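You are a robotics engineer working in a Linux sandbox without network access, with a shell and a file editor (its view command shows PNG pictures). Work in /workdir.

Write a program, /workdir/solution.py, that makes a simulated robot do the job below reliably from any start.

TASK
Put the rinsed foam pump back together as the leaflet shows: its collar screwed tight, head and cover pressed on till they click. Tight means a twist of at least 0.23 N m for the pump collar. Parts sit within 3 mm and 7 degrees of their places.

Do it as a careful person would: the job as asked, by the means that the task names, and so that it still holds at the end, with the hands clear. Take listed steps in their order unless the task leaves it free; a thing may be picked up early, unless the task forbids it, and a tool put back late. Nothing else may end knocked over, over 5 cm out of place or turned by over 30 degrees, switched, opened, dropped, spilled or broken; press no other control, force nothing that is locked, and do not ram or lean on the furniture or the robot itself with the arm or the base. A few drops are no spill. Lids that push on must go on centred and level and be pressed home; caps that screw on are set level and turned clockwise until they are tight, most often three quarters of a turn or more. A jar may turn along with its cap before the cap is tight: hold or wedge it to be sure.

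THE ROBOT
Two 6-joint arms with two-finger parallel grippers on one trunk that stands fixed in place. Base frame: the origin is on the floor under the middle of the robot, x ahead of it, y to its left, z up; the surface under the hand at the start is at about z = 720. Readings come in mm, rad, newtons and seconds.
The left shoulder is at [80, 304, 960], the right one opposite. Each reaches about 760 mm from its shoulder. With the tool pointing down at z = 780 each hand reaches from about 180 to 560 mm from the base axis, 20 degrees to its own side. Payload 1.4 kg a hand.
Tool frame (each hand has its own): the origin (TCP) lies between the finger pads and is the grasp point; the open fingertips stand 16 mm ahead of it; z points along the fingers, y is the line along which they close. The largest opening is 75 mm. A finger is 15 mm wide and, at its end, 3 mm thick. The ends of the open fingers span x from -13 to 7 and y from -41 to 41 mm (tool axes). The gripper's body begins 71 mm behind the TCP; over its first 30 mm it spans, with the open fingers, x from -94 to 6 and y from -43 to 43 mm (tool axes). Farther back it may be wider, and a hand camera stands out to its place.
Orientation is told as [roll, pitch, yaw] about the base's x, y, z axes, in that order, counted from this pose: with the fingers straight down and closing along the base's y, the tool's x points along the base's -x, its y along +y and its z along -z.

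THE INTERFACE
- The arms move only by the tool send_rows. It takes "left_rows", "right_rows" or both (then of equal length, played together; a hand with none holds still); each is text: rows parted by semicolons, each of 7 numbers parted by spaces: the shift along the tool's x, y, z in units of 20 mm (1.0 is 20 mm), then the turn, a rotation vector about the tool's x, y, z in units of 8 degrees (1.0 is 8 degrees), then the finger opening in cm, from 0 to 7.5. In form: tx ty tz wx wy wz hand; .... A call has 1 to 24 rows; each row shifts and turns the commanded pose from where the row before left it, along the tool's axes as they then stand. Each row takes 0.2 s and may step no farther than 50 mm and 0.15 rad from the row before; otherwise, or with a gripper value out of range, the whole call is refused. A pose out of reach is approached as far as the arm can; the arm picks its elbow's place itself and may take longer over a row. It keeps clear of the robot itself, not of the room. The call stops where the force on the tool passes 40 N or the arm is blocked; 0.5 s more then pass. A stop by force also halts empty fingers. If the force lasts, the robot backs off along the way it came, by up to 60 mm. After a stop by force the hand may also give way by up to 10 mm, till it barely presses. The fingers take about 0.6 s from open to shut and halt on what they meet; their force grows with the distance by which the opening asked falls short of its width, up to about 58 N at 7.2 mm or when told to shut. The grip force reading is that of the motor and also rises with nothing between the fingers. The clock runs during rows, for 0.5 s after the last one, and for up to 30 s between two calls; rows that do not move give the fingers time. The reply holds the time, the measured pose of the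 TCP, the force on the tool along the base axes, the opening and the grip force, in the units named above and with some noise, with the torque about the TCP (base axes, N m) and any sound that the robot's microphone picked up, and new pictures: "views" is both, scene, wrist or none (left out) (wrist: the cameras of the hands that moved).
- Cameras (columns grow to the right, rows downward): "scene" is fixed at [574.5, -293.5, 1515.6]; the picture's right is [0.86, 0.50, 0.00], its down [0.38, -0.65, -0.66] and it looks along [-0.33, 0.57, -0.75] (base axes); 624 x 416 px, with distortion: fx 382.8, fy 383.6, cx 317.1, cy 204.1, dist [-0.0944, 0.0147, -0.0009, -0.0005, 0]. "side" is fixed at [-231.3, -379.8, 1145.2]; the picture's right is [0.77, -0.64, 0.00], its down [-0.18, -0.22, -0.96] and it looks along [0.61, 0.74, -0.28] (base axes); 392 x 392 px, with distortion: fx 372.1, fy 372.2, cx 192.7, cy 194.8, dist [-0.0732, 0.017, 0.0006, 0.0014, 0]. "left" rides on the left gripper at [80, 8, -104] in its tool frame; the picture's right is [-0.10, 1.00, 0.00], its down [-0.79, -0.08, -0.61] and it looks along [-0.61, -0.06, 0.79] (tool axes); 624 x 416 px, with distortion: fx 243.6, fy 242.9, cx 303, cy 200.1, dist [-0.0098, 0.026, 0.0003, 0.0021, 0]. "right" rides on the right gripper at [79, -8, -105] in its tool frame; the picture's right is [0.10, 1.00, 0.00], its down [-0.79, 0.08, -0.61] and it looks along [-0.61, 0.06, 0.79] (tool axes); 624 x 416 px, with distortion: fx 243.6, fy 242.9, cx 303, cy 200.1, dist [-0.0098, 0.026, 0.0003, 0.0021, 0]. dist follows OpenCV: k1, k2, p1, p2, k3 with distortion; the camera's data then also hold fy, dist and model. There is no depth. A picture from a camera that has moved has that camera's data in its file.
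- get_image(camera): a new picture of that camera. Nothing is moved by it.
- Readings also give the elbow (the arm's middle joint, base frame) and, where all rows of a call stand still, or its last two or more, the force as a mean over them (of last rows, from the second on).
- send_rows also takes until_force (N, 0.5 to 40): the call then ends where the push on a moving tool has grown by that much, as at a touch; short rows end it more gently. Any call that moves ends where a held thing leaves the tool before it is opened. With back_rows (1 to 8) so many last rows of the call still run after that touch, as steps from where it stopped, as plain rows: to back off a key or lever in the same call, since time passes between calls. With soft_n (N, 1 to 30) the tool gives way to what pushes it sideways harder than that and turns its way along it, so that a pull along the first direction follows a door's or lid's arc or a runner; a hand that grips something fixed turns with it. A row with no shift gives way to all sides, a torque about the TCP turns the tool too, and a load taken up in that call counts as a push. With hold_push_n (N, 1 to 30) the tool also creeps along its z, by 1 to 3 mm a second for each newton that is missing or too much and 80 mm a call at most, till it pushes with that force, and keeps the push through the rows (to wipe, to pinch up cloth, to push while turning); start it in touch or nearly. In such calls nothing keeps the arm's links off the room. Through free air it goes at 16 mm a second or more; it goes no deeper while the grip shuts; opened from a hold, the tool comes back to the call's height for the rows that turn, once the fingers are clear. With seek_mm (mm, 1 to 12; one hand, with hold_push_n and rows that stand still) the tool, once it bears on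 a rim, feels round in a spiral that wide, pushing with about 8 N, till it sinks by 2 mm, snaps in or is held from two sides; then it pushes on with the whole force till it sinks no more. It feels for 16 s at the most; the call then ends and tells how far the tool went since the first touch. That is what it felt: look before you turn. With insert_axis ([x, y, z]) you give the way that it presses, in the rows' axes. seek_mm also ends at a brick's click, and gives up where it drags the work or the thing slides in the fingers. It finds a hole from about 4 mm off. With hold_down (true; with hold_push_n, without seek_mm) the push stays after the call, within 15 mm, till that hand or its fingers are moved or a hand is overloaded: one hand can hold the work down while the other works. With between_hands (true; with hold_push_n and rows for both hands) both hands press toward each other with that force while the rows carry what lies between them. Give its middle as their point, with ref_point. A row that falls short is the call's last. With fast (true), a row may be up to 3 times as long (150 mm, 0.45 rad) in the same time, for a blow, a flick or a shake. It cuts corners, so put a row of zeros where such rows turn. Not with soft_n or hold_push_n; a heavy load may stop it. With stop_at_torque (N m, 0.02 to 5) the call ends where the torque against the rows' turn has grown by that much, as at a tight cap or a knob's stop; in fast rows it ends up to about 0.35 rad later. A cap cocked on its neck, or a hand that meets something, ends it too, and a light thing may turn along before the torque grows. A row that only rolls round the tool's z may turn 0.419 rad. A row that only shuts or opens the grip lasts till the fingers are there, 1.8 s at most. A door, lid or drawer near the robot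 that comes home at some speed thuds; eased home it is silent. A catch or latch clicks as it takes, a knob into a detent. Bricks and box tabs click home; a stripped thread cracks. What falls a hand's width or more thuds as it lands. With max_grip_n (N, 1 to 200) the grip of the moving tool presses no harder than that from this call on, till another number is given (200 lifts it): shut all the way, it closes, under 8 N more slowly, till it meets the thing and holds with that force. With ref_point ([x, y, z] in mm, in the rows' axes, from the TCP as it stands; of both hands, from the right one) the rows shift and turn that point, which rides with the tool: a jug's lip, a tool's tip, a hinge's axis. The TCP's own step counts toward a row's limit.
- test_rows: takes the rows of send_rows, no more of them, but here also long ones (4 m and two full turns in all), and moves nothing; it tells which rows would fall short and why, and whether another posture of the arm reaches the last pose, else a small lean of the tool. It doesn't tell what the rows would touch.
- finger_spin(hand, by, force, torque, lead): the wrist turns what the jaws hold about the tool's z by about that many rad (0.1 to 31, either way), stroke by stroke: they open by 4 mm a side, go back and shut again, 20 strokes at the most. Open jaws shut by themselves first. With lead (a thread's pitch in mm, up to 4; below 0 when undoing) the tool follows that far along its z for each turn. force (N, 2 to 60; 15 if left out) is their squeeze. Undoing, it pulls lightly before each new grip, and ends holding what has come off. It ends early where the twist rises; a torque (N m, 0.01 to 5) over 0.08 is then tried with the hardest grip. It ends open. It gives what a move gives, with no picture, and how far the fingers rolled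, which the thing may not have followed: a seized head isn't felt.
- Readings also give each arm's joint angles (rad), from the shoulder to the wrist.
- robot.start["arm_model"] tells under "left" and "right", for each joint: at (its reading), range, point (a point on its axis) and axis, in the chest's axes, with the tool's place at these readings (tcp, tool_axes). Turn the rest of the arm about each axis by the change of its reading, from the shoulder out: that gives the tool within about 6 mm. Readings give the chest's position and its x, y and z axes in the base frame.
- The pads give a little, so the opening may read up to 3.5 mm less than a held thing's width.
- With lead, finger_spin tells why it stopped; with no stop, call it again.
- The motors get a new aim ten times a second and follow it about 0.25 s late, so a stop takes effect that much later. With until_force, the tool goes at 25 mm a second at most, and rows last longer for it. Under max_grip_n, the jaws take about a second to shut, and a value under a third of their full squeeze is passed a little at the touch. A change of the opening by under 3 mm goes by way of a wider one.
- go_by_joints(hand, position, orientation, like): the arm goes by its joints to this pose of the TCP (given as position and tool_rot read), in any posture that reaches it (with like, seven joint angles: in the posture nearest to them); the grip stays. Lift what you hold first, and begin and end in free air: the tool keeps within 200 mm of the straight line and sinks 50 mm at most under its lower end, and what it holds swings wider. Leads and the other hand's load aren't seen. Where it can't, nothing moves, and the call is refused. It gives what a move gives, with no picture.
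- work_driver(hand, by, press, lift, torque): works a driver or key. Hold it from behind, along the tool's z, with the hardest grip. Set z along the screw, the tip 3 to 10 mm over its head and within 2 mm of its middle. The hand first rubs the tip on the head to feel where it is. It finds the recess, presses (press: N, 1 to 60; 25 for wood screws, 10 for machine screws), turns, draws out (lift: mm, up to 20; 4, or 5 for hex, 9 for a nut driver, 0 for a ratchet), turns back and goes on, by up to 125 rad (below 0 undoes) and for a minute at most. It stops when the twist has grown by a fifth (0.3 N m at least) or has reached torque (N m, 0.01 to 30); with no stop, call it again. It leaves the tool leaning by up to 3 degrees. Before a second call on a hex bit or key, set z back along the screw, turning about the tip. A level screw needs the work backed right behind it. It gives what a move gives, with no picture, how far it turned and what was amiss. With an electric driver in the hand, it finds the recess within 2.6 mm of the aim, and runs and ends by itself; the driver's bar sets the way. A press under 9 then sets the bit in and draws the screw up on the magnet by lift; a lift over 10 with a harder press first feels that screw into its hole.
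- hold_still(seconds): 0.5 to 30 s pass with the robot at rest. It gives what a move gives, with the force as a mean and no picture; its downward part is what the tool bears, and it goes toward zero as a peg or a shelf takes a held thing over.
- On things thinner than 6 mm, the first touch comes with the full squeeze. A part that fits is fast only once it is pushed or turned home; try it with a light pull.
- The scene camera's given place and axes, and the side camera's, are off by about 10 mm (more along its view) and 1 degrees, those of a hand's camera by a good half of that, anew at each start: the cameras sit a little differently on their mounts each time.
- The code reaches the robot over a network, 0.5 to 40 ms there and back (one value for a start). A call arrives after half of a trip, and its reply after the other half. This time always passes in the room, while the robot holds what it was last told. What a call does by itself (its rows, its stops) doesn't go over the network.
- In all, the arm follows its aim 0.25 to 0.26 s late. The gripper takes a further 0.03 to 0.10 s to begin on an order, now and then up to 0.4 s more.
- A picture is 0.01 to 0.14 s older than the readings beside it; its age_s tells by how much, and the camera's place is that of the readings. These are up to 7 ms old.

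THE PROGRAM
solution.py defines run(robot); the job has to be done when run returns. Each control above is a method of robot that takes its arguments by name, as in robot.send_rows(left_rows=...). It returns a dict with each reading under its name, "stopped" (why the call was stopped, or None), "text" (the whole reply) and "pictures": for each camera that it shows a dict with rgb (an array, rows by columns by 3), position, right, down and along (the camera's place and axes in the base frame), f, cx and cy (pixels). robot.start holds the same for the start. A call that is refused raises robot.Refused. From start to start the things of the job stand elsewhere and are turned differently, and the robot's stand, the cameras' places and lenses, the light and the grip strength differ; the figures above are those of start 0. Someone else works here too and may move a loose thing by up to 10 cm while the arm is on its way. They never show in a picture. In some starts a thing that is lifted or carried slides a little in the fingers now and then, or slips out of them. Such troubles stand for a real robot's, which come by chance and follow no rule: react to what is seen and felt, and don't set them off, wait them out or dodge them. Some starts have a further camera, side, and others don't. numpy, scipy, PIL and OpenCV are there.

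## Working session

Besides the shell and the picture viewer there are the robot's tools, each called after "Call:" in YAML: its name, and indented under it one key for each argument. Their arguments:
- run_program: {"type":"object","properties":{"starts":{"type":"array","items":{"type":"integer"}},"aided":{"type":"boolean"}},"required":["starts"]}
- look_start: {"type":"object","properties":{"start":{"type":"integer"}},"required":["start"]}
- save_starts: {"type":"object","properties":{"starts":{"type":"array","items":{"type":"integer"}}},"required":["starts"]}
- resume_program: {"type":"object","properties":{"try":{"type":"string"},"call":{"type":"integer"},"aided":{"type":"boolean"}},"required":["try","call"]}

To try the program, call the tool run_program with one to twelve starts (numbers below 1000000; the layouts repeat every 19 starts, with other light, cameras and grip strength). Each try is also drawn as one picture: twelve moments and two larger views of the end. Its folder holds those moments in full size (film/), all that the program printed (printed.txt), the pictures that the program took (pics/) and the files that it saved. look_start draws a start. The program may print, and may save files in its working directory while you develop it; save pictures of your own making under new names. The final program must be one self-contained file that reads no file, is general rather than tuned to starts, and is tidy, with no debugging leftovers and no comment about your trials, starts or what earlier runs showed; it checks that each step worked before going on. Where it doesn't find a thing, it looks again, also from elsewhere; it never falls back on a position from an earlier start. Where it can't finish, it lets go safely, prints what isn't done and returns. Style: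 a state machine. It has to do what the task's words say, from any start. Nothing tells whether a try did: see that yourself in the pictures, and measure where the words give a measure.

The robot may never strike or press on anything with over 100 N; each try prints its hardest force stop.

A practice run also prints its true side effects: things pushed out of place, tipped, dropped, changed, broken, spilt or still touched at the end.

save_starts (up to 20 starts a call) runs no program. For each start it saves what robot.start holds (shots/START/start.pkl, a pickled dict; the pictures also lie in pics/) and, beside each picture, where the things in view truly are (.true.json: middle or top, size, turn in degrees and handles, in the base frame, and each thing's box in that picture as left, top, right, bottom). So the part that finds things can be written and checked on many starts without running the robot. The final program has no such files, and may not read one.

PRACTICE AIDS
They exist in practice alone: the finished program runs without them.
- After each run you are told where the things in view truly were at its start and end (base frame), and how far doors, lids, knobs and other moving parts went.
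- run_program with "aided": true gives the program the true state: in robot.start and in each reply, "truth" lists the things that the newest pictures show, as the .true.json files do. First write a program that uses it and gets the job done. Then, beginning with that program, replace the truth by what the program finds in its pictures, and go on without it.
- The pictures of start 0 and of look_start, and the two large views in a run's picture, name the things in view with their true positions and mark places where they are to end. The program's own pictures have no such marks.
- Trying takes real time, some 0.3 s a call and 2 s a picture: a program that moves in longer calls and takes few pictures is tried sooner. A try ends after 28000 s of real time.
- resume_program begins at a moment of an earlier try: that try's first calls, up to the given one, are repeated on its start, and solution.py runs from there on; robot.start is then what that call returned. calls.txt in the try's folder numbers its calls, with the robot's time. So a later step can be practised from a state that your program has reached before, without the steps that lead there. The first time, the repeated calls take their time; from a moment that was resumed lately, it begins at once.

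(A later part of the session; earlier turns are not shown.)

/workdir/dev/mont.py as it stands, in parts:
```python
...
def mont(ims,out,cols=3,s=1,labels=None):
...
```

Call:
run_program:
  starts: [200,201,202,203,204,205,206,207,208,209,210,211]

```text
start 200: the program ran to its end; ended at 935 s after 604 calls; force stops 0; side effects: none; picture: runs/053_start200/film.png
truly, at the start (base frame, mm): pump bottle middle [584.0, -51.0, 779.0], turned 134.0 degrees; pump barrel middle [464.0, 211.0, 732.0], turned 149.0 degrees; pump spring middle [254.0, 305.0, 727.0], turned 94.0 degrees; valve pin middle [340.0, 318.0, 748.0], turned -90.0 degrees; pump piston middle [405.0, 460.0, 743.0], turned 52.0 degrees; foam mesh middle [421.0, 224.0, 730.0], turned 170.0 degrees; pump collar middle [322.0, 138.0, 735.0], turned 121.0 degrees; pump head middle [503.0, 11.0, 734.0], turned -92.0 degrees; pump cover middle [401.0, 85.0, 747.0], turned -93.0 degrees; seal ring middle [295.0, -352.0, 734.0], turned -90.0 degrees; seal ring middle [295.0, -440.0, 734.0], turned -90.0 degrees; sediment cartridge middle [355.0, -240.0, 777.0], turned -90.0 degrees; seal rest middle [295.0, -440.0, 726.0], turned -90.0 degrees; parts holder middle [385.0, 318.0, 762.0], turned -90.0 degrees; seal ring middle [295.0, -528.0, 734.0], turned -90.0 degrees; carbon cartridge middle [443.0, -240.0, 777.0], turned -90.0 degrees
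truly, at the end (base frame, mm): pump bottle middle [303.0, 181.0, 779.0], turned -14.0 degrees; pump barrel middle [303.0, 181.0, 789.0], turned 150.0 degrees; pump piston middle [303.0, 181.0, 844.0], turned -23.0 degrees; pump collar middle [303.0, 181.0, 841.0], turned -165.0 degrees; pump head middle [301.0, 183.0, 872.0], turned -122.0 degrees; pump cover middle [303.0, 181.0, 867.0], turned -174.0 degrees; sediment cartridge middle [355.0, -240.0, 777.0], turned -90.0 degrees; seal ring middle [295.0, -352.0, 734.0], turned -90.0 degrees; filter housing middle [355.0, -145.0, 785.0], turned -90.0 degrees; seal ring middle [295.0, -440.0, 734.0], turned -90.0 degrees; drip grid middle [277.0, -200.0, 733.0], turned -90.0 degrees; carbon cartridge middle [443.0, -240.0, 777.0], turned -90.0 degrees; parts holder middle [385.0, 316.0, 762.0], turned -90.0 degrees; seal rest middle [295.0, -440.0, 726.0], turned -90.0 degrees; filter housing middle [443.0, -145.0, 785.0], turned -90.0 degrees; seal ring middle [295.0, -528.0, 734.0], turned -90.0 degrees
The pump is assembled.

start 201: the program ran to its end; ended at 825 s after 521 calls; force stops 0; side effects: none; picture: runs/053_start201/film.png
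truly, at the start (base frame, mm): pump bottle middle [478.0, 186.0, 779.0], turned -170.0 degrees; pump barrel middle [290.0, 86.0, 732.0], turned -20.0 degrees; pump spring middle [205.0, 333.0, 738.0], turned 29.0 degrees; valve pin middle [327.0, 347.0, 748.0], turned -82.0 degrees; pump piston middle [347.0, 258.0, 743.0], turned -132.0 degrees; foam mesh middle [411.0, 239.0, 730.0], turned -105.0 degrees; pump collar middle [292.0, -16.0, 735.0], turned -100.0 degrees; pump head middle [237.0, 181.0, 734.0], turned -54.0 degrees; pump cover middle [395.0, -35.0, 747.0], turned -28.0 degrees; filter housing middle [305.0, -145.0, 785.0], turned -90.0 degrees; filter housing middle [393.0, -145.0, 785.0], turned -90.0 degrees; parts holder middle [372.0, 353.0, 762.0], turned -82.0 degrees; sediment cartridge middle [305.0, -240.0, 777.0], turned -90.0 degrees; filter housing middle [481.0, -145.0, 785.0], turned -90.0 degrees; drip grid middle [227.0, -200.0, 733.0], turned -90.0 degrees; carbon cartridge middle [393.0, -240.0, 777.0], turned -90.0 degrees
truly, at the end (base frame, mm): pump bottle middle [347.0, 139.0, 779.0], turned -116.0 degrees; pump barrel middle [347.0, 140.0, 789.0], turned 87.0 degrees; pump spring middle [347.0, 140.0, 800.0], turned 133.0 degrees; pump piston middle [347.0, 140.0, 844.0], turned 179.0 degrees; pump collar middle [347.0, 139.0, 841.0], turned -134.0 degrees; pump head middle [346.0, 138.0, 872.0], turned -33.0 degrees; pump cover middle [347.0, 139.0, 867.0], turned -77.0 degrees; sediment cartridge middle [305.0, -240.0, 777.0], turned -90.0 degrees; seal ring middle [245.0, -352.0, 734.0], turned -90.0 degrees; carbon cartridge middle [393.0, -240.0, 777.0], turned -90.0 degrees; filter housing middle [305.0, -145.0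, 785.0], turned -90.0 degrees; parts holder middle [371.0, 354.0, 762.0], turned -82.0 degrees; seal ring middle [245.0, -440.0, 734.0], turned -90.0 degrees; drip grid middle [227.0, -200.0, 733.0], turned -90.0 degrees; seal rest middle [245.0, -440.0, 726.0], turned -90.0 degrees; filter housing middle [393.0, -145.0, 785.0], turned -90.0 degrees
setback: the piston is not where it was
setback: the head's nozzle would be between the fingers
The pump is assembled.

start 202: the program ran to its end; ended at 898 s after 570 calls; force stops 0; side effects: none; picture: runs/053_start202/film.png
truly, at the start (base frame, mm): pump bottle middle [390.0, -131.0, 779.0], turned -97.0 degrees; pump barrel middle [403.0, 270.0, 740.0], turned -172.0 degrees; pump spring middle [429.0, 36.0, 738.0], turned 82.0 degrees; valve pin middle [291.0, 238.0, 748.0], turned -91.0 degrees; pump piston middle [292.0, -136.0, 743.0], turned 1.0 degrees; foam mesh middle [205.0, 63.0, 730.0], turned -10.0 degrees; pump collar middle [274.0, 50.0, 735.0], turned -7.0 degrees; pump head middle [342.0, 102.0, 734.0], turned 41.0 degrees; pump cover middle [329.0, -31.0, 747.0], turned -84.0 degrees; filter housing middle [343.0, -245.0, 785.0], turned -90.0 degrees; filter housing middle [255.0, -245.0, 785.0], turned -90.0 degrees; filter housing middle [431.0, -245.0, 785.0], turned -90.0 degrees; carbon cartridge middle [343.0, -340.0, 777.0], turned -90.0 degrees; sediment cartridge middle [255.0, -340.0, 777.0], turned -90.0 degrees; ceramic cartridge middle [431.0, -340.0, 777.0], turned -90.0 degrees; drip grid middle [177.0, -300.0, 733.0], turned -90.0 degrees
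truly, at the end (base frame, mm): pump bottle middle [248.0, 149.0, 779.0], turned 106.0 degrees; pump barrel middle [248.0, 150.0, 789.0], turned -98.0 degrees; pump spring middle [249.0, 150.0, 800.0], turned -83.0 degrees; pump piston middle [249.0, 150.0, 844.0], turned -112.0 degrees; pump collar middle [248.0, 149.0, 841.0], turned -171.0 degrees; pump head middle [249.0, 152.0, 872.0], turned -178.0 degrees; pump cover middle [248.0, 149.0, 867.0], turned 95.0 degrees; filter housing middle [255.0, -245.0, 785.0], turned -90.0 degrees; sediment cartridge middle [255.0, -340.0, 777.0], turned -90.0 degrees; filter housing middle [343.0, -245.0, 785.0], turned -90.0 degrees; carbon cartridge middle [343.0, -340.0, 777.0], turned -90.0 degrees; drip grid middle [177.0, -300.0, 733.0], turned -90.0 degrees; filter housing middle [431.0, -245.0, 785.0], turned -90.0 degrees; ceramic cartridge middle [431.0, -340.0, 777.0], turned -90.0 degrees; parts holder middle [336.0, 237.0, 762.0], turned -91.0 degrees; seal ring middle [195.0, -452.0, 734.0], turned -90.0 degrees
setback: the head's nozzle would be between the fingers
setback: the cover is not where it was
The pump is assembled.

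start 203: the program ran to its end; ended at 777 s after 487 calls; force stops 0; side effects: none; picture: runs/053_start203/film.png
truly, at the start (base frame, mm): pump bottle middle [230.0, 228.0, 779.0], turned 161.0 degrees; pump barrel middle [400.0, 55.0, 732.0], turned -56.0 degrees; pump spring middle [331.0, 457.0, 738.0], turned 136.0 degrees; valve pin middle [272.0, 333.0, 748.0], turned -86.0 degrees; pump piston middle [331.0, 152.0, 743.0], turned 58.0 degrees; foam mesh middle [339.0, 267.0, 730.0], turned -160.0 degrees; pump collar middle [270.0, 16.0, 735.0], turned 43.0 degrees; pump head middle [218.0, 119.0, 734.0], turned 162.0 degrees; pump cover middle [453.0, 211.0, 747.0], turned -68.0 degrees; parts holder middle [317.0, 336.0, 762.0], turned -86.0 degrees; filter housing middle [305.0, -145.0, 785.0], turned -90.0 degrees; filter housing middle [393.0, -145.0, 785.0], turned -90.0 degrees; filter housing middle [481.0, -145.0, 785.0], turned -90.0 degrees; drip grid middle [227.0, -200.0, 733.0], turned -90.0 degrees; sediment cartridge middle [305.0, -240.0, 777.0], turned -90.0 degrees; carbon cartridge middle [393.0, -240.0, 777.0], turned -90.0 degrees
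truly, at the end (base frame, mm): pump bottle middle [330.0, 149.0, 779.0], turned 171.0 degrees; pump barrel middle [331.0, 149.0, 789.0], turned 55.0 degrees; pump spring middle [331.0, 149.0, 800.0], turned 167.0 degrees; pump piston middle [331.0, 149.0, 844.0], turned 65.0 degrees; pump collar middle [330.0, 149.0, 841.0], turned -55.0 degrees; pump head middle [329.0, 147.0, 872.0], turned -37.0 degrees; pump cover middle [330.0, 149.0, 867.0], turned -78.0 degrees; sediment cartridge middle [305.0, -240.0, 777.0], turned -90.0 degrees; seal ring middle [245.0, -352.0, 734.0], turned -90.0 degrees; carbon cartridge middle [393.0, -240.0, 777.0], turned -90.0 degrees; filter housing middle [305.0, -145.0, 785.0], turned -90.0 degrees; parts holder middle [317.0, 336.0, 762.0], turned -86.0 degrees; seal ring middle [245.0, -440.0, 734.0], turned -90.0 degrees; drip grid middle [227.0, -200.0, 733.0], turned -90.0 degrees; seal rest middle [245.0, -440.0, 726.0], turned -90.0 degrees; filter housing middle [393.0, -145.0, 785.0], turned -90.0 degrees
The pump is assembled.

start 204: the program ran to its end; ended at 850 s after 535 calls; force stops 0; side effects: none; picture: runs/053_start204/film.png
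truly, at the start (base frame, mm): pump bottle middle [332.0, 207.0, 779.0], turned -36.0 degrees; pump barrel middle [392.0, 420.0, 731.0], turned -89.0 degrees; pump spring middle [521.0, 381.0, 743.0], turned -160.0 degrees; valve pin middle [364.0, 362.0, 748.0], turned -78.0 degrees; pump piston middle [450.0, 470.0, 743.0], turned -111.0 degrees; foam mesh middle [508.0, 246.0, 730.0], turned -42.0 degrees; pump collar middle [280.0, 29.0, 735.0], turned -148.0 degrees; pump head middle [394.0, 284.0, 734.0], turned -85.0 degrees; pump cover middle [419.0, 74.0, 747.0], turned -50.0 degrees; parts holder middle [408.0, 371.0, 762.0], turned -78.0 degrees; filter housing middle [355.0, -145.0, 785.0], turned -90.0 degrees; filter housing middle [443.0, -145.0, 785.0], turned -90.0 degrees; drip grid middle [277.0, -200.0, 733.0], turned -90.0 degrees; sediment cartridge middle [355.0, -240.0, 777.0], turned -90.0 degrees; filter housing middle [531.0, -145.0, 785.0], turned -90.0 degrees; carbon cartridge middle [443.0, -240.0, 777.0], turned -90.0 degrees
truly, at the end (base frame, mm): pump bottle middle [309.0, 163.0, 779.0], turned -169.0 degrees; pump barrel middle [309.0, 164.0, 789.0], turned -107.0 degrees; valve pin middle [309.0, 164.0, 815.0], turned -173.0 degrees; pump piston middle [309.0, 163.0, 844.0], turned 154.0 degrees; foam mesh middle [309.0, 163.0, 868.0], turned -103.0 degrees; pump collar middle [309.0, 163.0, 841.0], turned -130.0 degrees; pump head middle [306.0, 163.0, 872.0], turned -85.0 degrees; pump cover middle [309.0, 163.0, 867.0], turned -120.0 degrees; sediment cartridge middle [355.0, -240.0, 777.0], turned -90.0 degrees; seal ring middle [295.0, -352.0, 734.0], turned -90.0 degrees; filter housing middle [355.0, -145.0,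 785.0], turned -90.0 degrees; drip grid middle [277.0, -200.0, 733.0], turned -90.0 degrees; seal ring middle [295.0, -440.0, 734.0], turned -90.0 degrees; carbon cartridge middle [443.0, -240.0, 777.0], turned -90.0 degrees; seal rest middle [295.0, -440.0, 726.0], turned -90.0 degrees; parts holder middle [407.0, 371.0, 762.0], turned -79.0 degrees
setback: the spring cannot be gripped where it seems to be
The pump is assembled.

start 205: the program ran to its end; ended at 849 s after 547 calls; force stops 0; side effects: none; picture: runs/053_start205/film.png
truly, at the start (base frame, mm): pump bottle middle [487.0, 238.0, 779.0], turned 179.0 degrees; pump barrel middle [247.0, 151.0, 732.0], turned 63.0 degrees; pump spring middle [237.0, 20.0, 738.0], turned 51.0 degrees; valve pin middle [321.0, 323.0, 748.0], turned -84.0 degrees; pump piston middle [350.0, 447.0, 743.0], turned -43.0 degrees; foam mesh middle [192.0, 322.0, 730.0], turned -166.0 degrees; pump collar middle [396.0, 148.0, 735.0], turned 127.0 degrees; pump head middle [315.0, -4.0, 734.0], turned 125.0 degrees; pump cover middle [406.0, -40.0, 747.0], turned -113.0 degrees; filter housing middle [305.0, -145.0, 785.0], turned -90.0 degrees; filter housing middle [393.0, -145.0, 785.0], turned -90.0 degrees; parts holder middle [366.0, 328.0, 762.0], turned -84.0 degrees; filter housing middle [481.0, -145.0, 785.0], turned -90.0 degrees; sediment cartridge middle [305.0, -240.0, 777.0], turned -90.0 degrees; drip grid middle [227.0, -200.0, 733.0], turned -90.0 degrees; carbon cartridge middle [393.0, -240.0, 777.0], turned -90.0 degrees
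truly, at the end (base frame, mm): pump bottle middle [320.0, 160.0, 779.0], turned 5.0 degrees; pump barrel middle [321.0, 161.0, 789.0], turned -64.0 degrees; pump spring middle [320.0, 161.0, 800.0], turned -11.0 degrees; pump piston middle [320.0, 161.0, 844.0], turned -143.0 degrees; pump collar middle [320.0, 160.0, 841.0], turned -176.0 degrees; pump head middle [322.0, 162.0, 872.0], turned 134.0 degrees; pump cover middle [320.0, 160.0, 867.0], turned 47.0 degrees; sediment cartridge middle [305.0, -240.0, 777.0], turned -90.0 degrees; carbon cartridge middle [393.0, -240.0, 777.0], turned -90.0 degrees; seal ring middle [245.0, -352.0, 734.0], turned -90.0 degrees; filter housing middle [305.0, -145.0, 785.0], turned -90.0 degrees; parts holder middle [366.0, 328.0, 762.0], turned -84.0 degrees; seal ring middle [245.0, -440.0, 734.0], turned -90.0 degrees; filter housing middle [393.0, -145.0, 785.0], turned -90.0 degrees; drip grid middle [227.0, -200.0, 733.0], turned -90.0 degrees; seal rest middle [245.0, -440.0, 726.0], turned -90.0 degrees
The pump is assembled.

start 206: the program ran to its end; ended at 913 s after 631 calls; force stops 0; side effects: none; picture: runs/053_start206/film.png
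truly, at the start (base frame, mm): pump bottle middle [396.0, 244.0, 779.0], turned 10.0 degrees; pump barrel middle [430.0, 389.0, 734.0], turned 157.0 degrees; pump spring middle [303.0, 271.0, 738.0], turned 4.0 degrees; valve pin middle [257.0, 349.0, 748.0], turned -89.0 degrees; pump piston middle [281.0, 457.0, 743.0], turned 83.0 degrees; foam mesh middle [297.0, 229.0, 730.0], turned -146.0 degrees; pump collar middle [353.0, -18.0, 735.0], turned -46.0 degrees; pump head middle [226.0, 181.0, 734.0], turned 65.0 degrees; pump cover middle [219.0, 81.0, 747.0], turned -112.0 degrees; parts holder middle [302.0, 349.0, 762.0], turned -89.0 degrees; filter housing middle [255.0, -145.0, 785.0], turned -90.0 degrees; filter housing middle [343.0, -145.0, 785.0], turned -90.0 degrees; filter housing middle [431.0, -145.0, 785.0], turned -90.0 degrees; sediment cartridge middle [255.0, -240.0, 777.0], turned -90.0 degrees; carbon cartridge middle [343.0, -240.0, 777.0], turned -90.0 degrees; leaflet middle [577.0, 238.0, 853.0], turned -89.0 degrees
truly, at the end (base frame, mm): pump bottle middle [339.0, 132.0, 779.0], turned -112.0 degrees; pump barrel middle [339.0, 133.0, 789.0], turned -96.0 degrees; pump spring middle [339.0, 132.0, 800.0], turned -24.0 degrees; valve pin middle [339.0, 133.0, 815.0], turned 94.0 degrees; pump piston middle [340.0, 132.0, 844.0], turned -33.0 degrees; foam mesh middle [339.0, 132.0, 868.0], turned 112.0 degrees; pump collar middle [339.0, 132.0, 841.0], turned 5.0 degrees; pump head middle [342.0, 133.0, 872.0], turned 111.0 degrees; pump cover middle [339.0, 132.0, 867.0], turned -3.0 degrees; sediment cartridge middle [255.0, -240.0, 777.0], turned -90.0 degrees; carbon cartridge middle [343.0, -240.0, 777.0], turned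 -90.0 degrees; parts holder middle [301.0, 349.0, 762.0], turned -89.0 degrees; filter housing middle [255.0, -145.0, 785.0], turned -90.0 degrees; seal ring middle [195.0, -352.0, 734.0], turned -90.0 degrees; filter housing middle [343.0, -145.0, 785.0], turned -90.0 degrees; ceramic cartridge middle [431.0, -240.0, 777.0], turned -90.0 degrees
The pump is assembled.

start 207: the program ran to its end; ended at 815 s after 524 calls; force stops 0; side effects: none; picture: runs/053_start207/film.png
truly, at the start (base frame, mm): pump bottle middle [296.0, 210.0, 779.0], turned 71.0 degrees; pump barrel middle [406.0, 444.0, 732.0], turned -48.0 degrees; pump spring middle [228.0, 423.0, 738.0], turned -150.0 degrees; valve pin middle [332.0, 310.0, 748.0], turned -87.0 degrees; pump piston middle [479.0, -18.0, 743.0], turned 152.0 degrees; foam mesh middle [448.0, 440.0, 730.0], turned 50.0 degrees; pump collar middle [383.0, 180.0, 735.0], turned 96.0 degrees; pump head middle [496.0, 212.0, 734.0], turned -9.0 degrees; pump cover middle [344.0, 58.0, 747.0], turned -173.0 degrees; filter housing middle [305.0, -145.0, 785.0], turned -90.0 degrees; parts holder middle [377.0, 313.0, 762.0], turned -87.0 degrees; filter housing middle [393.0, -145.0, 785.0], turned -90.0 degrees; filter housing middle [481.0, -145.0, 785.0], turned -90.0 degrees; sediment cartridge middle [305.0, -240.0, 777.0], turned -90.0 degrees; drip grid middle [227.0, -200.0, 733.0], turned -90.0 degrees; carbon cartridge middle [393.0, -240.0, 777.0], turned -90.0 degrees
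truly, at the end (base frame, mm): pump bottle middle [341.0, 179.0, 779.0], turned 6.0 degrees; pump barrel middle [341.0, 179.0, 789.0], turned -85.0 degrees; pump spring middle [341.0, 179.0, 800.0], turned -161.0 degrees; pump piston middle [341.0, 179.0, 844.0], turned 64.0 degrees; foam mesh middle [342.0, 179.0, 868.0], turned 20.0 degrees; pump collar middle [341.0, 179.0, 841.0], turned 137.0 degrees; pump head middle [343.0, 178.0, 872.0], turned 58.0 degrees; pump cover middle [341.0, 179.0, 867.0], turned -163.0 degrees; sediment cartridge middle [305.0, -240.0, 777.0], turned -90.0 degrees; seal ring middle [245.0, -352.0, 734.0], turned -90.0 degrees; carbon cartridge middle [393.0, -240.0, 777.0], turned -90.0 degrees; filter housing middle [305.0, -145.0, 785.0], turned -90.0 degrees; seal ring middle [245.0, -440.0, 734.0], turned -90.0 degrees; parts holder middle [376.0, 313.0, 762.0], turned -87.0 degrees; seal rest middle [245.0, -440.0, 726.0], turned -90.0 degrees; drip grid middle [227.0, -200.0, 733.0], turned -90.0 degrees
setback: the head is not where it was
The pump is assembled.

start 208: the program ran to its end; ended at 826 s after 532 calls; force stops 0; side effects: none; picture: runs/053_start208/film.png
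truly, at the start (base frame, mm): pump bottle middle [318.0, 224.0, 779.0], turned -6.0 degrees; pump barrel middle [417.0, 309.0, 732.0], turned 2.0 degrees; pump spring middle [232.0, 177.0, 738.0], turned -170.0 degrees; valve pin middle [241.0, 338.0, 748.0], turned -108.0 degrees; pump piston middle [386.0, -27.0, 743.0], turned 170.0 degrees; foam mesh middle [412.0, 147.0, 730.0], turned 117.0 degrees; pump collar middle [231.0, -111.0, 735.0], turned 165.0 degrees; pump head middle [217.0, 52.0, 734.0], turned 94.0 degrees; pump cover middle [335.0, 121.0, 747.0], turned -152.0 degrees; filter housing middle [255.0, -195.0, 785.0], turned -90.0 degrees; filter housing middle [343.0, -195.0, 785.0], turned -90.0 degrees; parts holder middle [284.0, 324.0, 762.0], turned -108.0 degrees; filter housing middle [431.0, -195.0, 785.0], turned -90.0 degrees; sediment cartridge middle [255.0, -290.0, 777.0], turned -90.0 degrees; leaflet middle [571.0, 207.0, 853.0], turned -89.0 degrees; carbon cartridge middle [343.0, -290.0, 777.0], turned -90.0 degrees
truly, at the end (base frame, mm): pump bottle middle [250.0, 222.0, 779.0], turned -121.0 degrees; pump barrel middle [250.0, 222.0, 789.0], turned -155.0 degrees; valve pin middle [249.0, 223.0, 815.0], turned 43.0 degrees; pump piston middle [250.0, 222.0, 844.0], turned 9.0 degrees; foam mesh middle [250.0, 222.0, 868.0], turned 56.0 degrees; pump collar middle [250.0, 222.0, 841.0], turned -96.0 degrees; pump head middle [250.0, 219.0, 872.0], turned 9.0 degrees; pump cover middle [250.0, 222.0, 867.0], turned 175.0 degrees; sediment cartridge middle [255.0, -290.0, 777.0], turned -90.0 degrees; carbon cartridge middle [343.0, -290.0, 777.0], turned -90.0 degrees; filter housing middle [255.0, -195.0, 785.0],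 turned -90.0 degrees; filter housing middle [343.0, -195.0, 785.0], turned -90.0 degrees; parts holder middle [284.0, 324.0, 762.0], turned -108.0 degrees; seal ring middle [195.0, -402.0, 734.0], turned -90.0 degrees; ceramic cartridge middle [431.0, -290.0, 777.0], turned -90.0 degrees; drip grid middle [177.0, -250.0, 733.0], turned -90.0 degrees
setback: the head's nozzle would be between the fingers
The pump is assembled.

start 209: the program ran to its end; ended at 816 s after 518 calls; force stops 0; side effects: none; picture: runs/053_start209/film.png
truly, at the start (base frame, mm): pump bottle middle [304.0, 473.0, 779.0], turned -115.0 degrees; pump barrel middle [323.0, 160.0, 732.0], turned 41.0 degrees; pump spring middle [424.0, 113.0, 738.0], turned -70.0 degrees; valve pin middle [326.0, 352.0, 748.0], turned -91.0 degrees; pump piston middle [365.0, 242.0, 743.0], turned 177.0 degrees; foam mesh middle [466.0, 169.0, 730.0], turned 177.0 degrees; pump collar middle [322.0, -2.0, 735.0], turned 162.0 degrees; pump head middle [410.0, 204.0, 734.0], turned 0.0 degrees; pump cover middle [468.0, -52.0, 747.0], turned 143.0 degrees; filter housing middle [305.0, -145.0, 785.0], turned -90.0 degrees; filter housing middle [393.0, -145.0, 785.0], turned -90.0 degrees; parts holder middle [371.0, 351.0, 762.0], turned -91.0 degrees; filter housing middle [481.0, -145.0, 785.0], turned -90.0 degrees; sediment cartridge middle [305.0, -240.0, 777.0], turned -90.0 degrees; drip grid middle [227.0, -200.0, 733.0], turned -90.0 degrees; carbon cartridge middle [393.0, -240.0, 777.0], turned -90.0 degrees
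truly, at the end (base frame, mm): pump bottle middle [296.0, 161.0, 779.0], turned -3.0 degrees; pump barrel middle [297.0, 161.0, 789.0], turned -56.0 degrees; pump spring middle [297.0, 161.0, 800.0], turned -41.0 degrees; pump piston middle [297.0, 162.0, 844.0], turned -132.0 degrees; pump collar middle [296.0, 161.0, 841.0], turned 30.0 degrees; pump head middle [298.0, 159.0, 872.0], turned 37.0 degrees; pump cover middle [296.0, 161.0, 867.0], turned -116.0 degrees; sediment cartridge middle [305.0, -240.0, 777.0], turned -90.0 degrees; carbon cartridge middle [393.0, -240.0, 777.0], turned -90.0 degrees; seal ring middle [245.0, -352.0, 734.0], turned -90.0 degrees; filter housing middle [305.0, -145.0, 785.0], turned -90.0 degrees; drip grid middle [227.0, -200.0, 733.0], turned -90.0 degrees; filter housing middle [393.0, -145.0, 785.0], turned -90.0 degrees; seal ring middle [245.0, -440.0, 734.0], turned -90.0 degrees; parts holder middle [371.0, 351.0, 762.0], turned -90.0 degrees; seal rest middle [245.0, -440.0, 726.0], turned -90.0 degrees
The pump is assembled.

start 210: the program ran to its end; ended at 795 s after 493 calls; force stops 0; side effects: none; picture: runs/053_start210/film.png
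truly, at the start (base frame, mm): pump bottle middle [359.0, 243.0, 779.0], turned 179.0 degrees; pump barrel middle [485.0, 110.0, 732.0], turned 159.0 degrees; pump spring middle [446.0, 186.0, 738.0], turned 9.0 degrees; valve pin middle [269.0, 320.0, 748.0], turned -90.0 degrees; pump piston middle [222.0, 76.0, 743.0], turned 68.0 degrees; foam mesh middle [460.0, 220.0, 730.0], turned 6.0 degrees; pump collar middle [343.0, 1.0, 735.0], turned -54.0 degrees; pump head middle [243.0, 224.0, 734.0], turned -130.0 degrees; pump cover middle [385.0, 134.0, 747.0], turned 10.0 degrees; filter housing middle [305.0, -145.0, 785.0], turned -90.0 degrees; filter housing middle [393.0, -145.0, 785.0], turned -90.0 degrees; parts holder middle [314.0, 320.0, 762.0], turned -90.0 degrees; sediment cartridge middle [305.0, -240.0, 777.0], turned -90.0 degrees; filter housing middle [481.0, -145.0, 785.0], turned -90.0 degrees; drip grid middle [227.0, -200.0, 733.0], turned -90.0 degrees; carbon cartridge middle [393.0, -240.0, 777.0], turned -90.0 degrees
truly, at the end (base frame, mm): pump bottle middle [259.0, 115.0, 779.0], turned 50.0 degrees; pump barrel middle [258.0, 115.0, 789.0], turned -64.0 degrees; pump spring middle [258.0, 115.0, 800.0], turned -129.0 degrees; valve pin middle [259.0, 115.0, 815.0], turned 83.0 degrees; pump piston middle [258.0, 115.0, 844.0], turned -41.0 degrees; foam mesh middle [258.0, 114.0, 868.0], turned 26.0 degrees; pump collar middle [259.0, 115.0, 841.0], turned -12.0 degrees; pump head middle [256.0, 113.0, 872.0], turned -49.0 degrees; pump cover middle [259.0, 115.0, 867.0], turned 40.0 degrees; sediment cartridge middle [305.0, -240.0, 777.0], turned -90.0 degrees; parts holder middle [316.0, 323.0, 762.0], turned -90.0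 degrees; seal ring middle [245.0, -352.0, 734.0], turned -90.0 degrees; carbon cartridge middle [393.0, -240.0, 777.0], turned -90.0 degrees; filter housing middle [305.0, -145.0, 785.0], turned -90.0 degrees; seal ring middle [245.0, -440.0, 734.0], turned -90.0 degrees; drip grid middle [227.0, -200.0, 733.0], turned -90.0 degrees
setback: the head's nozzle would be between the fingers
The pump is assembled.

start 211: the program ran to its end; ended at 779 s after 495 calls; force stops 0; side effects: none; picture: runs/053_start211/film.png
truly, at the start (base frame, mm): pump bottle middle [386.0, 217.0, 779.0], turned 45.0 degrees; pump barrel middle [270.0, 161.0, 732.0], turned 179.0 degrees; pump spring middle [469.0, 184.0, 738.0], turned 3.0 degrees; valve pin middle [350.0, 364.0, 748.0], turned -80.0 degrees; pump piston middle [472.0, 104.0, 743.0], turned 70.0 degrees; foam mesh middle [485.0, 232.0, 730.0], turned -112.0 degrees; pump collar middle [388.0, 67.0, 735.0], turned 160.0 degrees; pump head middle [334.0, -25.0, 734.0], turned -24.0 degrees; pump cover middle [260.0, 59.0, 747.0], turned 68.0 degrees; filter housing middle [305.0, -145.0, 785.0], turned -90.0 degrees; parts holder middle [394.0, 372.0, 762.0], turned -80.0 degrees; filter housing middle [393.0, -145.0, 785.0], turned -90.0 degrees; sediment cartridge middle [305.0, -240.0, 777.0], turned -90.0 degrees; filter housing middle [481.0, -145.0, 785.0], turned -90.0 degrees; drip grid middle [227.0, -200.0, 733.0], turned -90.0 degrees; leaflet middle [633.0, 306.0, 853.0], turned -88.0 degrees
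truly, at the end (base frame, mm): pump bottle middle [352.0, 164.0, 779.0], turned 117.0 degrees; pump barrel middle [352.0, 164.0, 789.0], turned 69.0 degrees; pump spring middle [351.0, 165.0, 800.0], turned 130.0 degrees; pump piston middle [352.0, 164.0, 844.0], turned 94.0 degrees; pump collar middle [352.0, 164.0, 841.0], turned 56.0 degrees; pump head middle [351.0, 162.0, 872.0], turned -15.0 degrees; pump cover middle [352.0, 164.0, 867.0], turned 128.0 degrees; sediment cartridge middle [305.0, -240.0, 777.0], turned -90.0 degrees; seal ring middle [245.0, -352.0, 734.0], turned -90.0 degrees; carbon cartridge middle [393.0, -240.0, 777.0], turned -90.0 degrees; filter housing middle [305.0, -145.0, 785.0], turned -90.0 degrees; seal ring middle [245.0, -440.0, 734.0], turned -90.0 degrees; drip grid middle [227.0, -200.0, 733.0], turned -90.0 degrees; filter housing middle [393.0, -145.0, 785.0], turned -90.0 degrees; seal rest middle [245.0, -440.0, 726.0], turned -90.0 degrees; parts holder middle [394.0, 372.0, 762.0], turned -80.0 degrees
The pump is assembled.
```

```bash
cd /workdir; cp solution.py dev/final_053.py; cp -r dev/src dev/src_v11; ls runs/053_start200 runs/053_start200/film; sed -n '1,3p;420,424p' runs/053_start200/calls.txt | cut -c1-400; grep -il "snap\|click" runs/053_start200/*.*
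```

```text
runs/053_start200:
calls.txt
film
film.png
pics
printed.txt
solution.py

runs/053_start200/film:
00_0s.png
01_42s.png
02_81s.png
03_116s.png
04_166s.png
05_232s.png
06_292s.png
07_406s.png
08_558s.png
09_726s.png
10_805s.png
11_935s.png
1 1.4 s send_rows
2 2.6 s send_rows
3 3.5 s send_rows
420 671.3 s send_rows
421 673.9 s send_rows
422 675.2 s send_rows
423 676.0 s send_rows
424 680.9 s send_rows
runs/053_start200/solution.py
```

View /workdir/runs/053_start200/film.png

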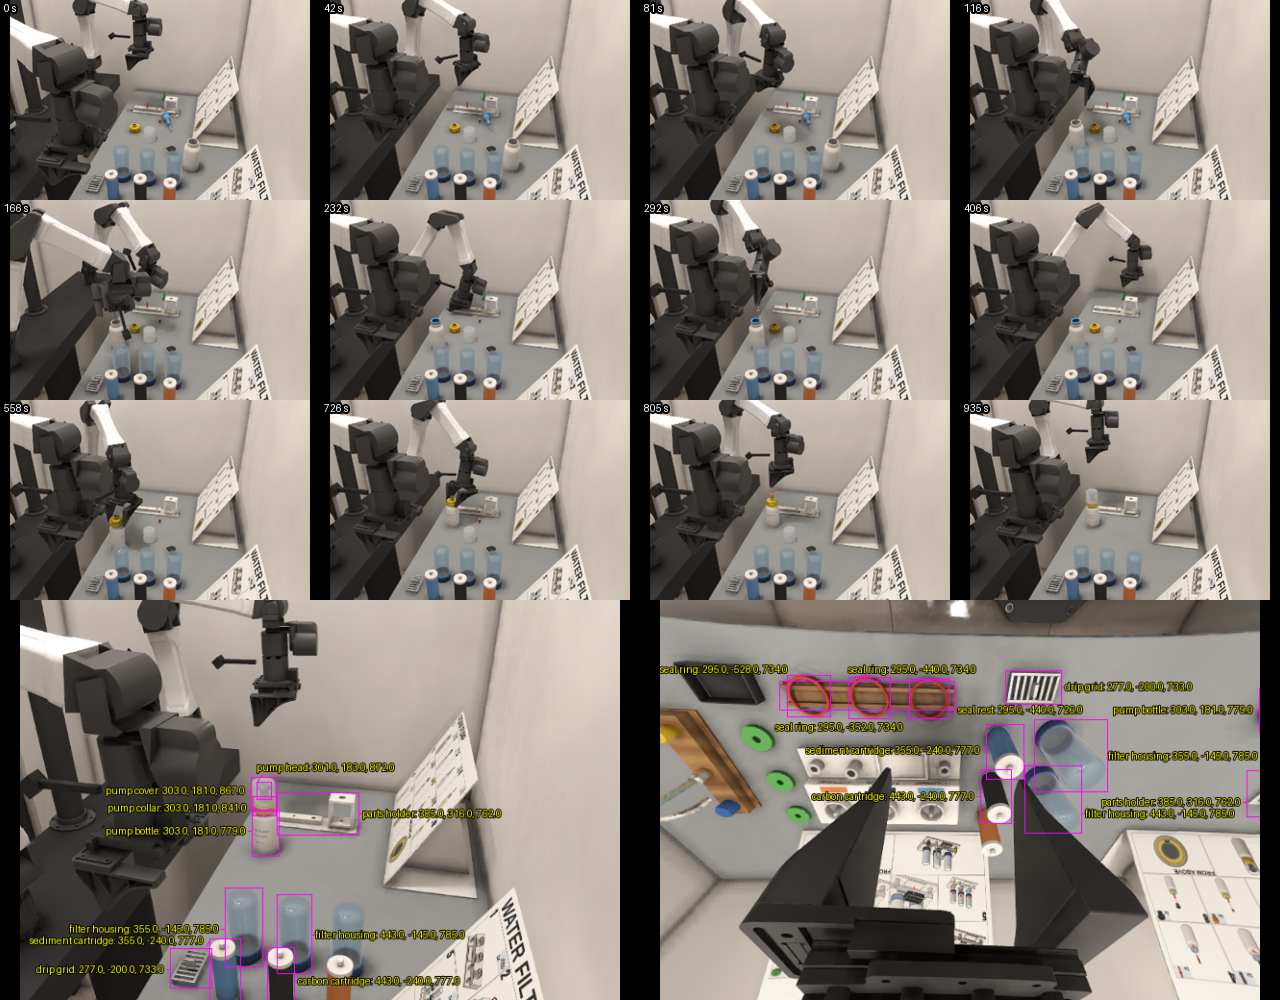

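```bash
cd /workdir/dev; cat > e1.py <<'E'
import glob,cv2,sys; from mont import mont
ims=[];labels=[]
for r in sorted(glob.glob('/workdir/runs/%s_*'%sys.argv[1])):
    im=cv2.imread(sorted(glob.glob(r+'/film/*.png'))[-1]); h,w=im.shape[:2]
    ims.append(cv2.resize(im[int(.1*h):int(.85*h),int(.25*w):int(.8*w)],(420,380),interpolation=cv2.INTER_CUBIC)); labels.append(r[-8:])
mont(ims,'/tmp/m.png',4,1,labels)
E
python3 e1.py 053; cp e1.py ends.py; ls ../runs/053_start200/pics | head -40; ls /workdir/pics | head; ls /tmp/*.png
```

```text
000_left.json
000_left.png
000_right.json
000_right.png
000_scene.json
000_scene.png
000_side.json
000_side.png
006_right.json
006_right.png
008_right.json
008_right.png
011_right.json
011_right.png
013_right.json
013_right.png
016_right.json
016_right.png
018_right.json
018_right.png
021_right.json
021_right.png
024_left.json
024_left.png
027_left.json
027_left.png
029_left.json
029_left.png
032_left.json
032_left.png
034_left.json
034_left.png
037_left.json
037_left.png
039_left.json
039_left.png
042_left.json
042_left.png
045_left.json
045_left.png
leaf.png
m.png
n.png
scenes0.png
scenes18.png
scenes9.png
/tmp/m.png
/tmp/m1.png
/tmp/m2.png
/tmp/top.png
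/tmp/z.png
```

View /tmp/m.png

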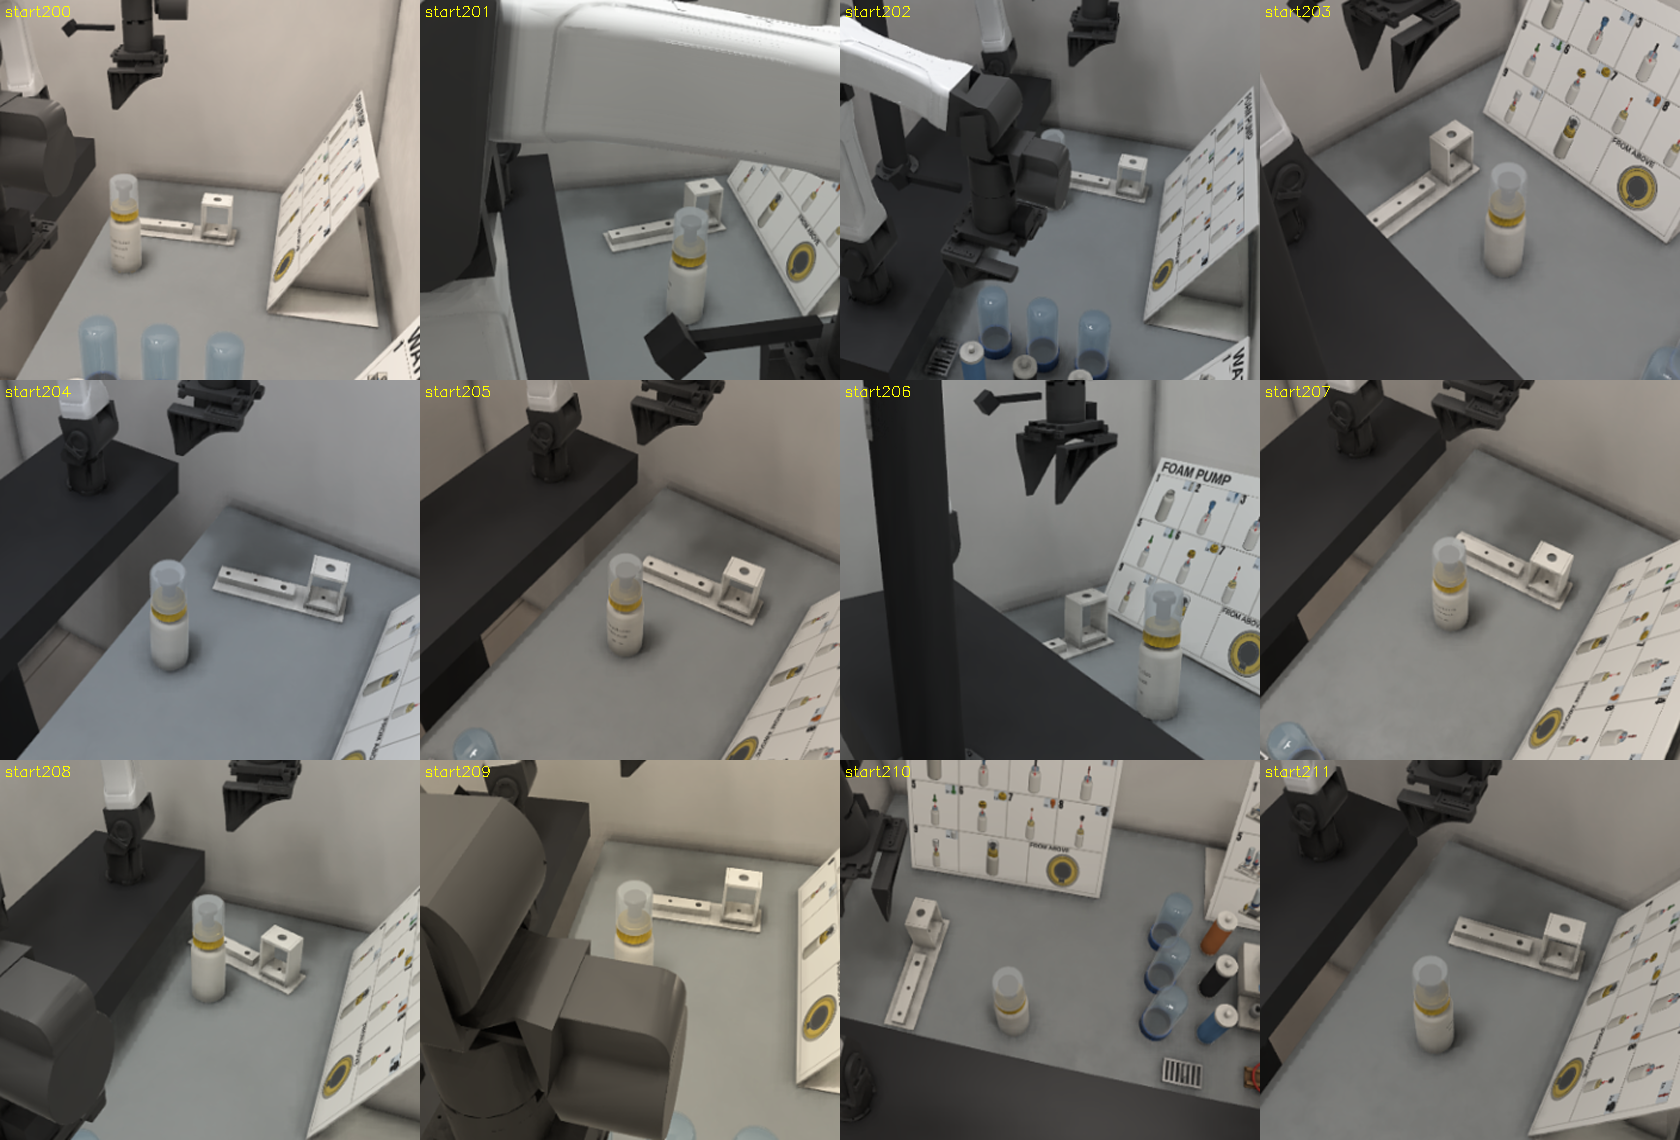

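```bash
cd /workdir; for r in runs/05[12]_*; do echo "$(basename $r) presses $(grep -c '^PRESS' $r/log.txt) clicks $(grep -c 'heard.*\(snap\|click\)' $r/log.txt) twist $(grep -A1 '^TIGHTEN' $r/log.txt | grep steer | tail -1 | awk '{print $NF}')"; done
```

```text
051_start100 presses 0 clicks 2 twist 0.06(0.15,-0.14,84)
051_start101 presses 0 clicks 2 twist 0.06(0.12,-0.05,82)
051_start102 presses 0 clicks 2 twist 0.11(0.12,-0.14,80)
051_start103 presses 0 clicks 2 twist 0.04(0.10,-0.02,74)
051_start104 presses 0 clicks 2 twist 0.04(0.02,-0.03,71)
051_start105 presses 0 clicks 2 twist 0.02(0.02,-0.04,80)
051_start106 presses 0 clicks 2 twist 0.14(0.14,-0.07,62)
051_start95 presses 0 clicks 2 twist 0.04(0.04,-0.01,85)
051_start96 presses 0 clicks 2 twist 0.09(0.15,-0.08,92)
051_start97 presses 0 clicks 2 twist 0.12(0.14,-0.05,84)
051_start98 presses 0 clicks 0 twist 
051_start99 presses 0 clicks 2 twist 0.07(0.09,-0.04,73)
052_start107 presses 0 clicks 2 twist 0.08(0.13,-0.04,85)
052_start108 presses 0 clicks 2 twist 0.15(0.14,-0.10,83)
052_start110 presses 0 clicks 2 twist 0.05(0.07,-0.03,107)
052_start111 presses 0 clicks 2 twist 0.09(0.10,-0.05,85)
052_start112 presses 0 clicks 2 twist 0.05(0.13,-0.02,78)
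052_start113 presses 0 clicks 2 twist 0.15(0.12,-0.08,84)
052_start115 presses 0 clicks 0 twist 0.08(0.15,-0.06,85)
052_start116 presses 0 clicks 2 twist 0.23(0.23,-0.19,84)
052_start117 presses 0 clicks 2 twist 0.15(0.16,-0.06,79)
052_start136 presses 0 clicks 2 twist 0.15(0.10,-0.07,79)
052_start140 presses 0 clicks 2 twist 0.06(0.07,-0.01,72)
052_start147 presses 0 clicks 2 twist 0.17(0.19,-0.16,86)
```

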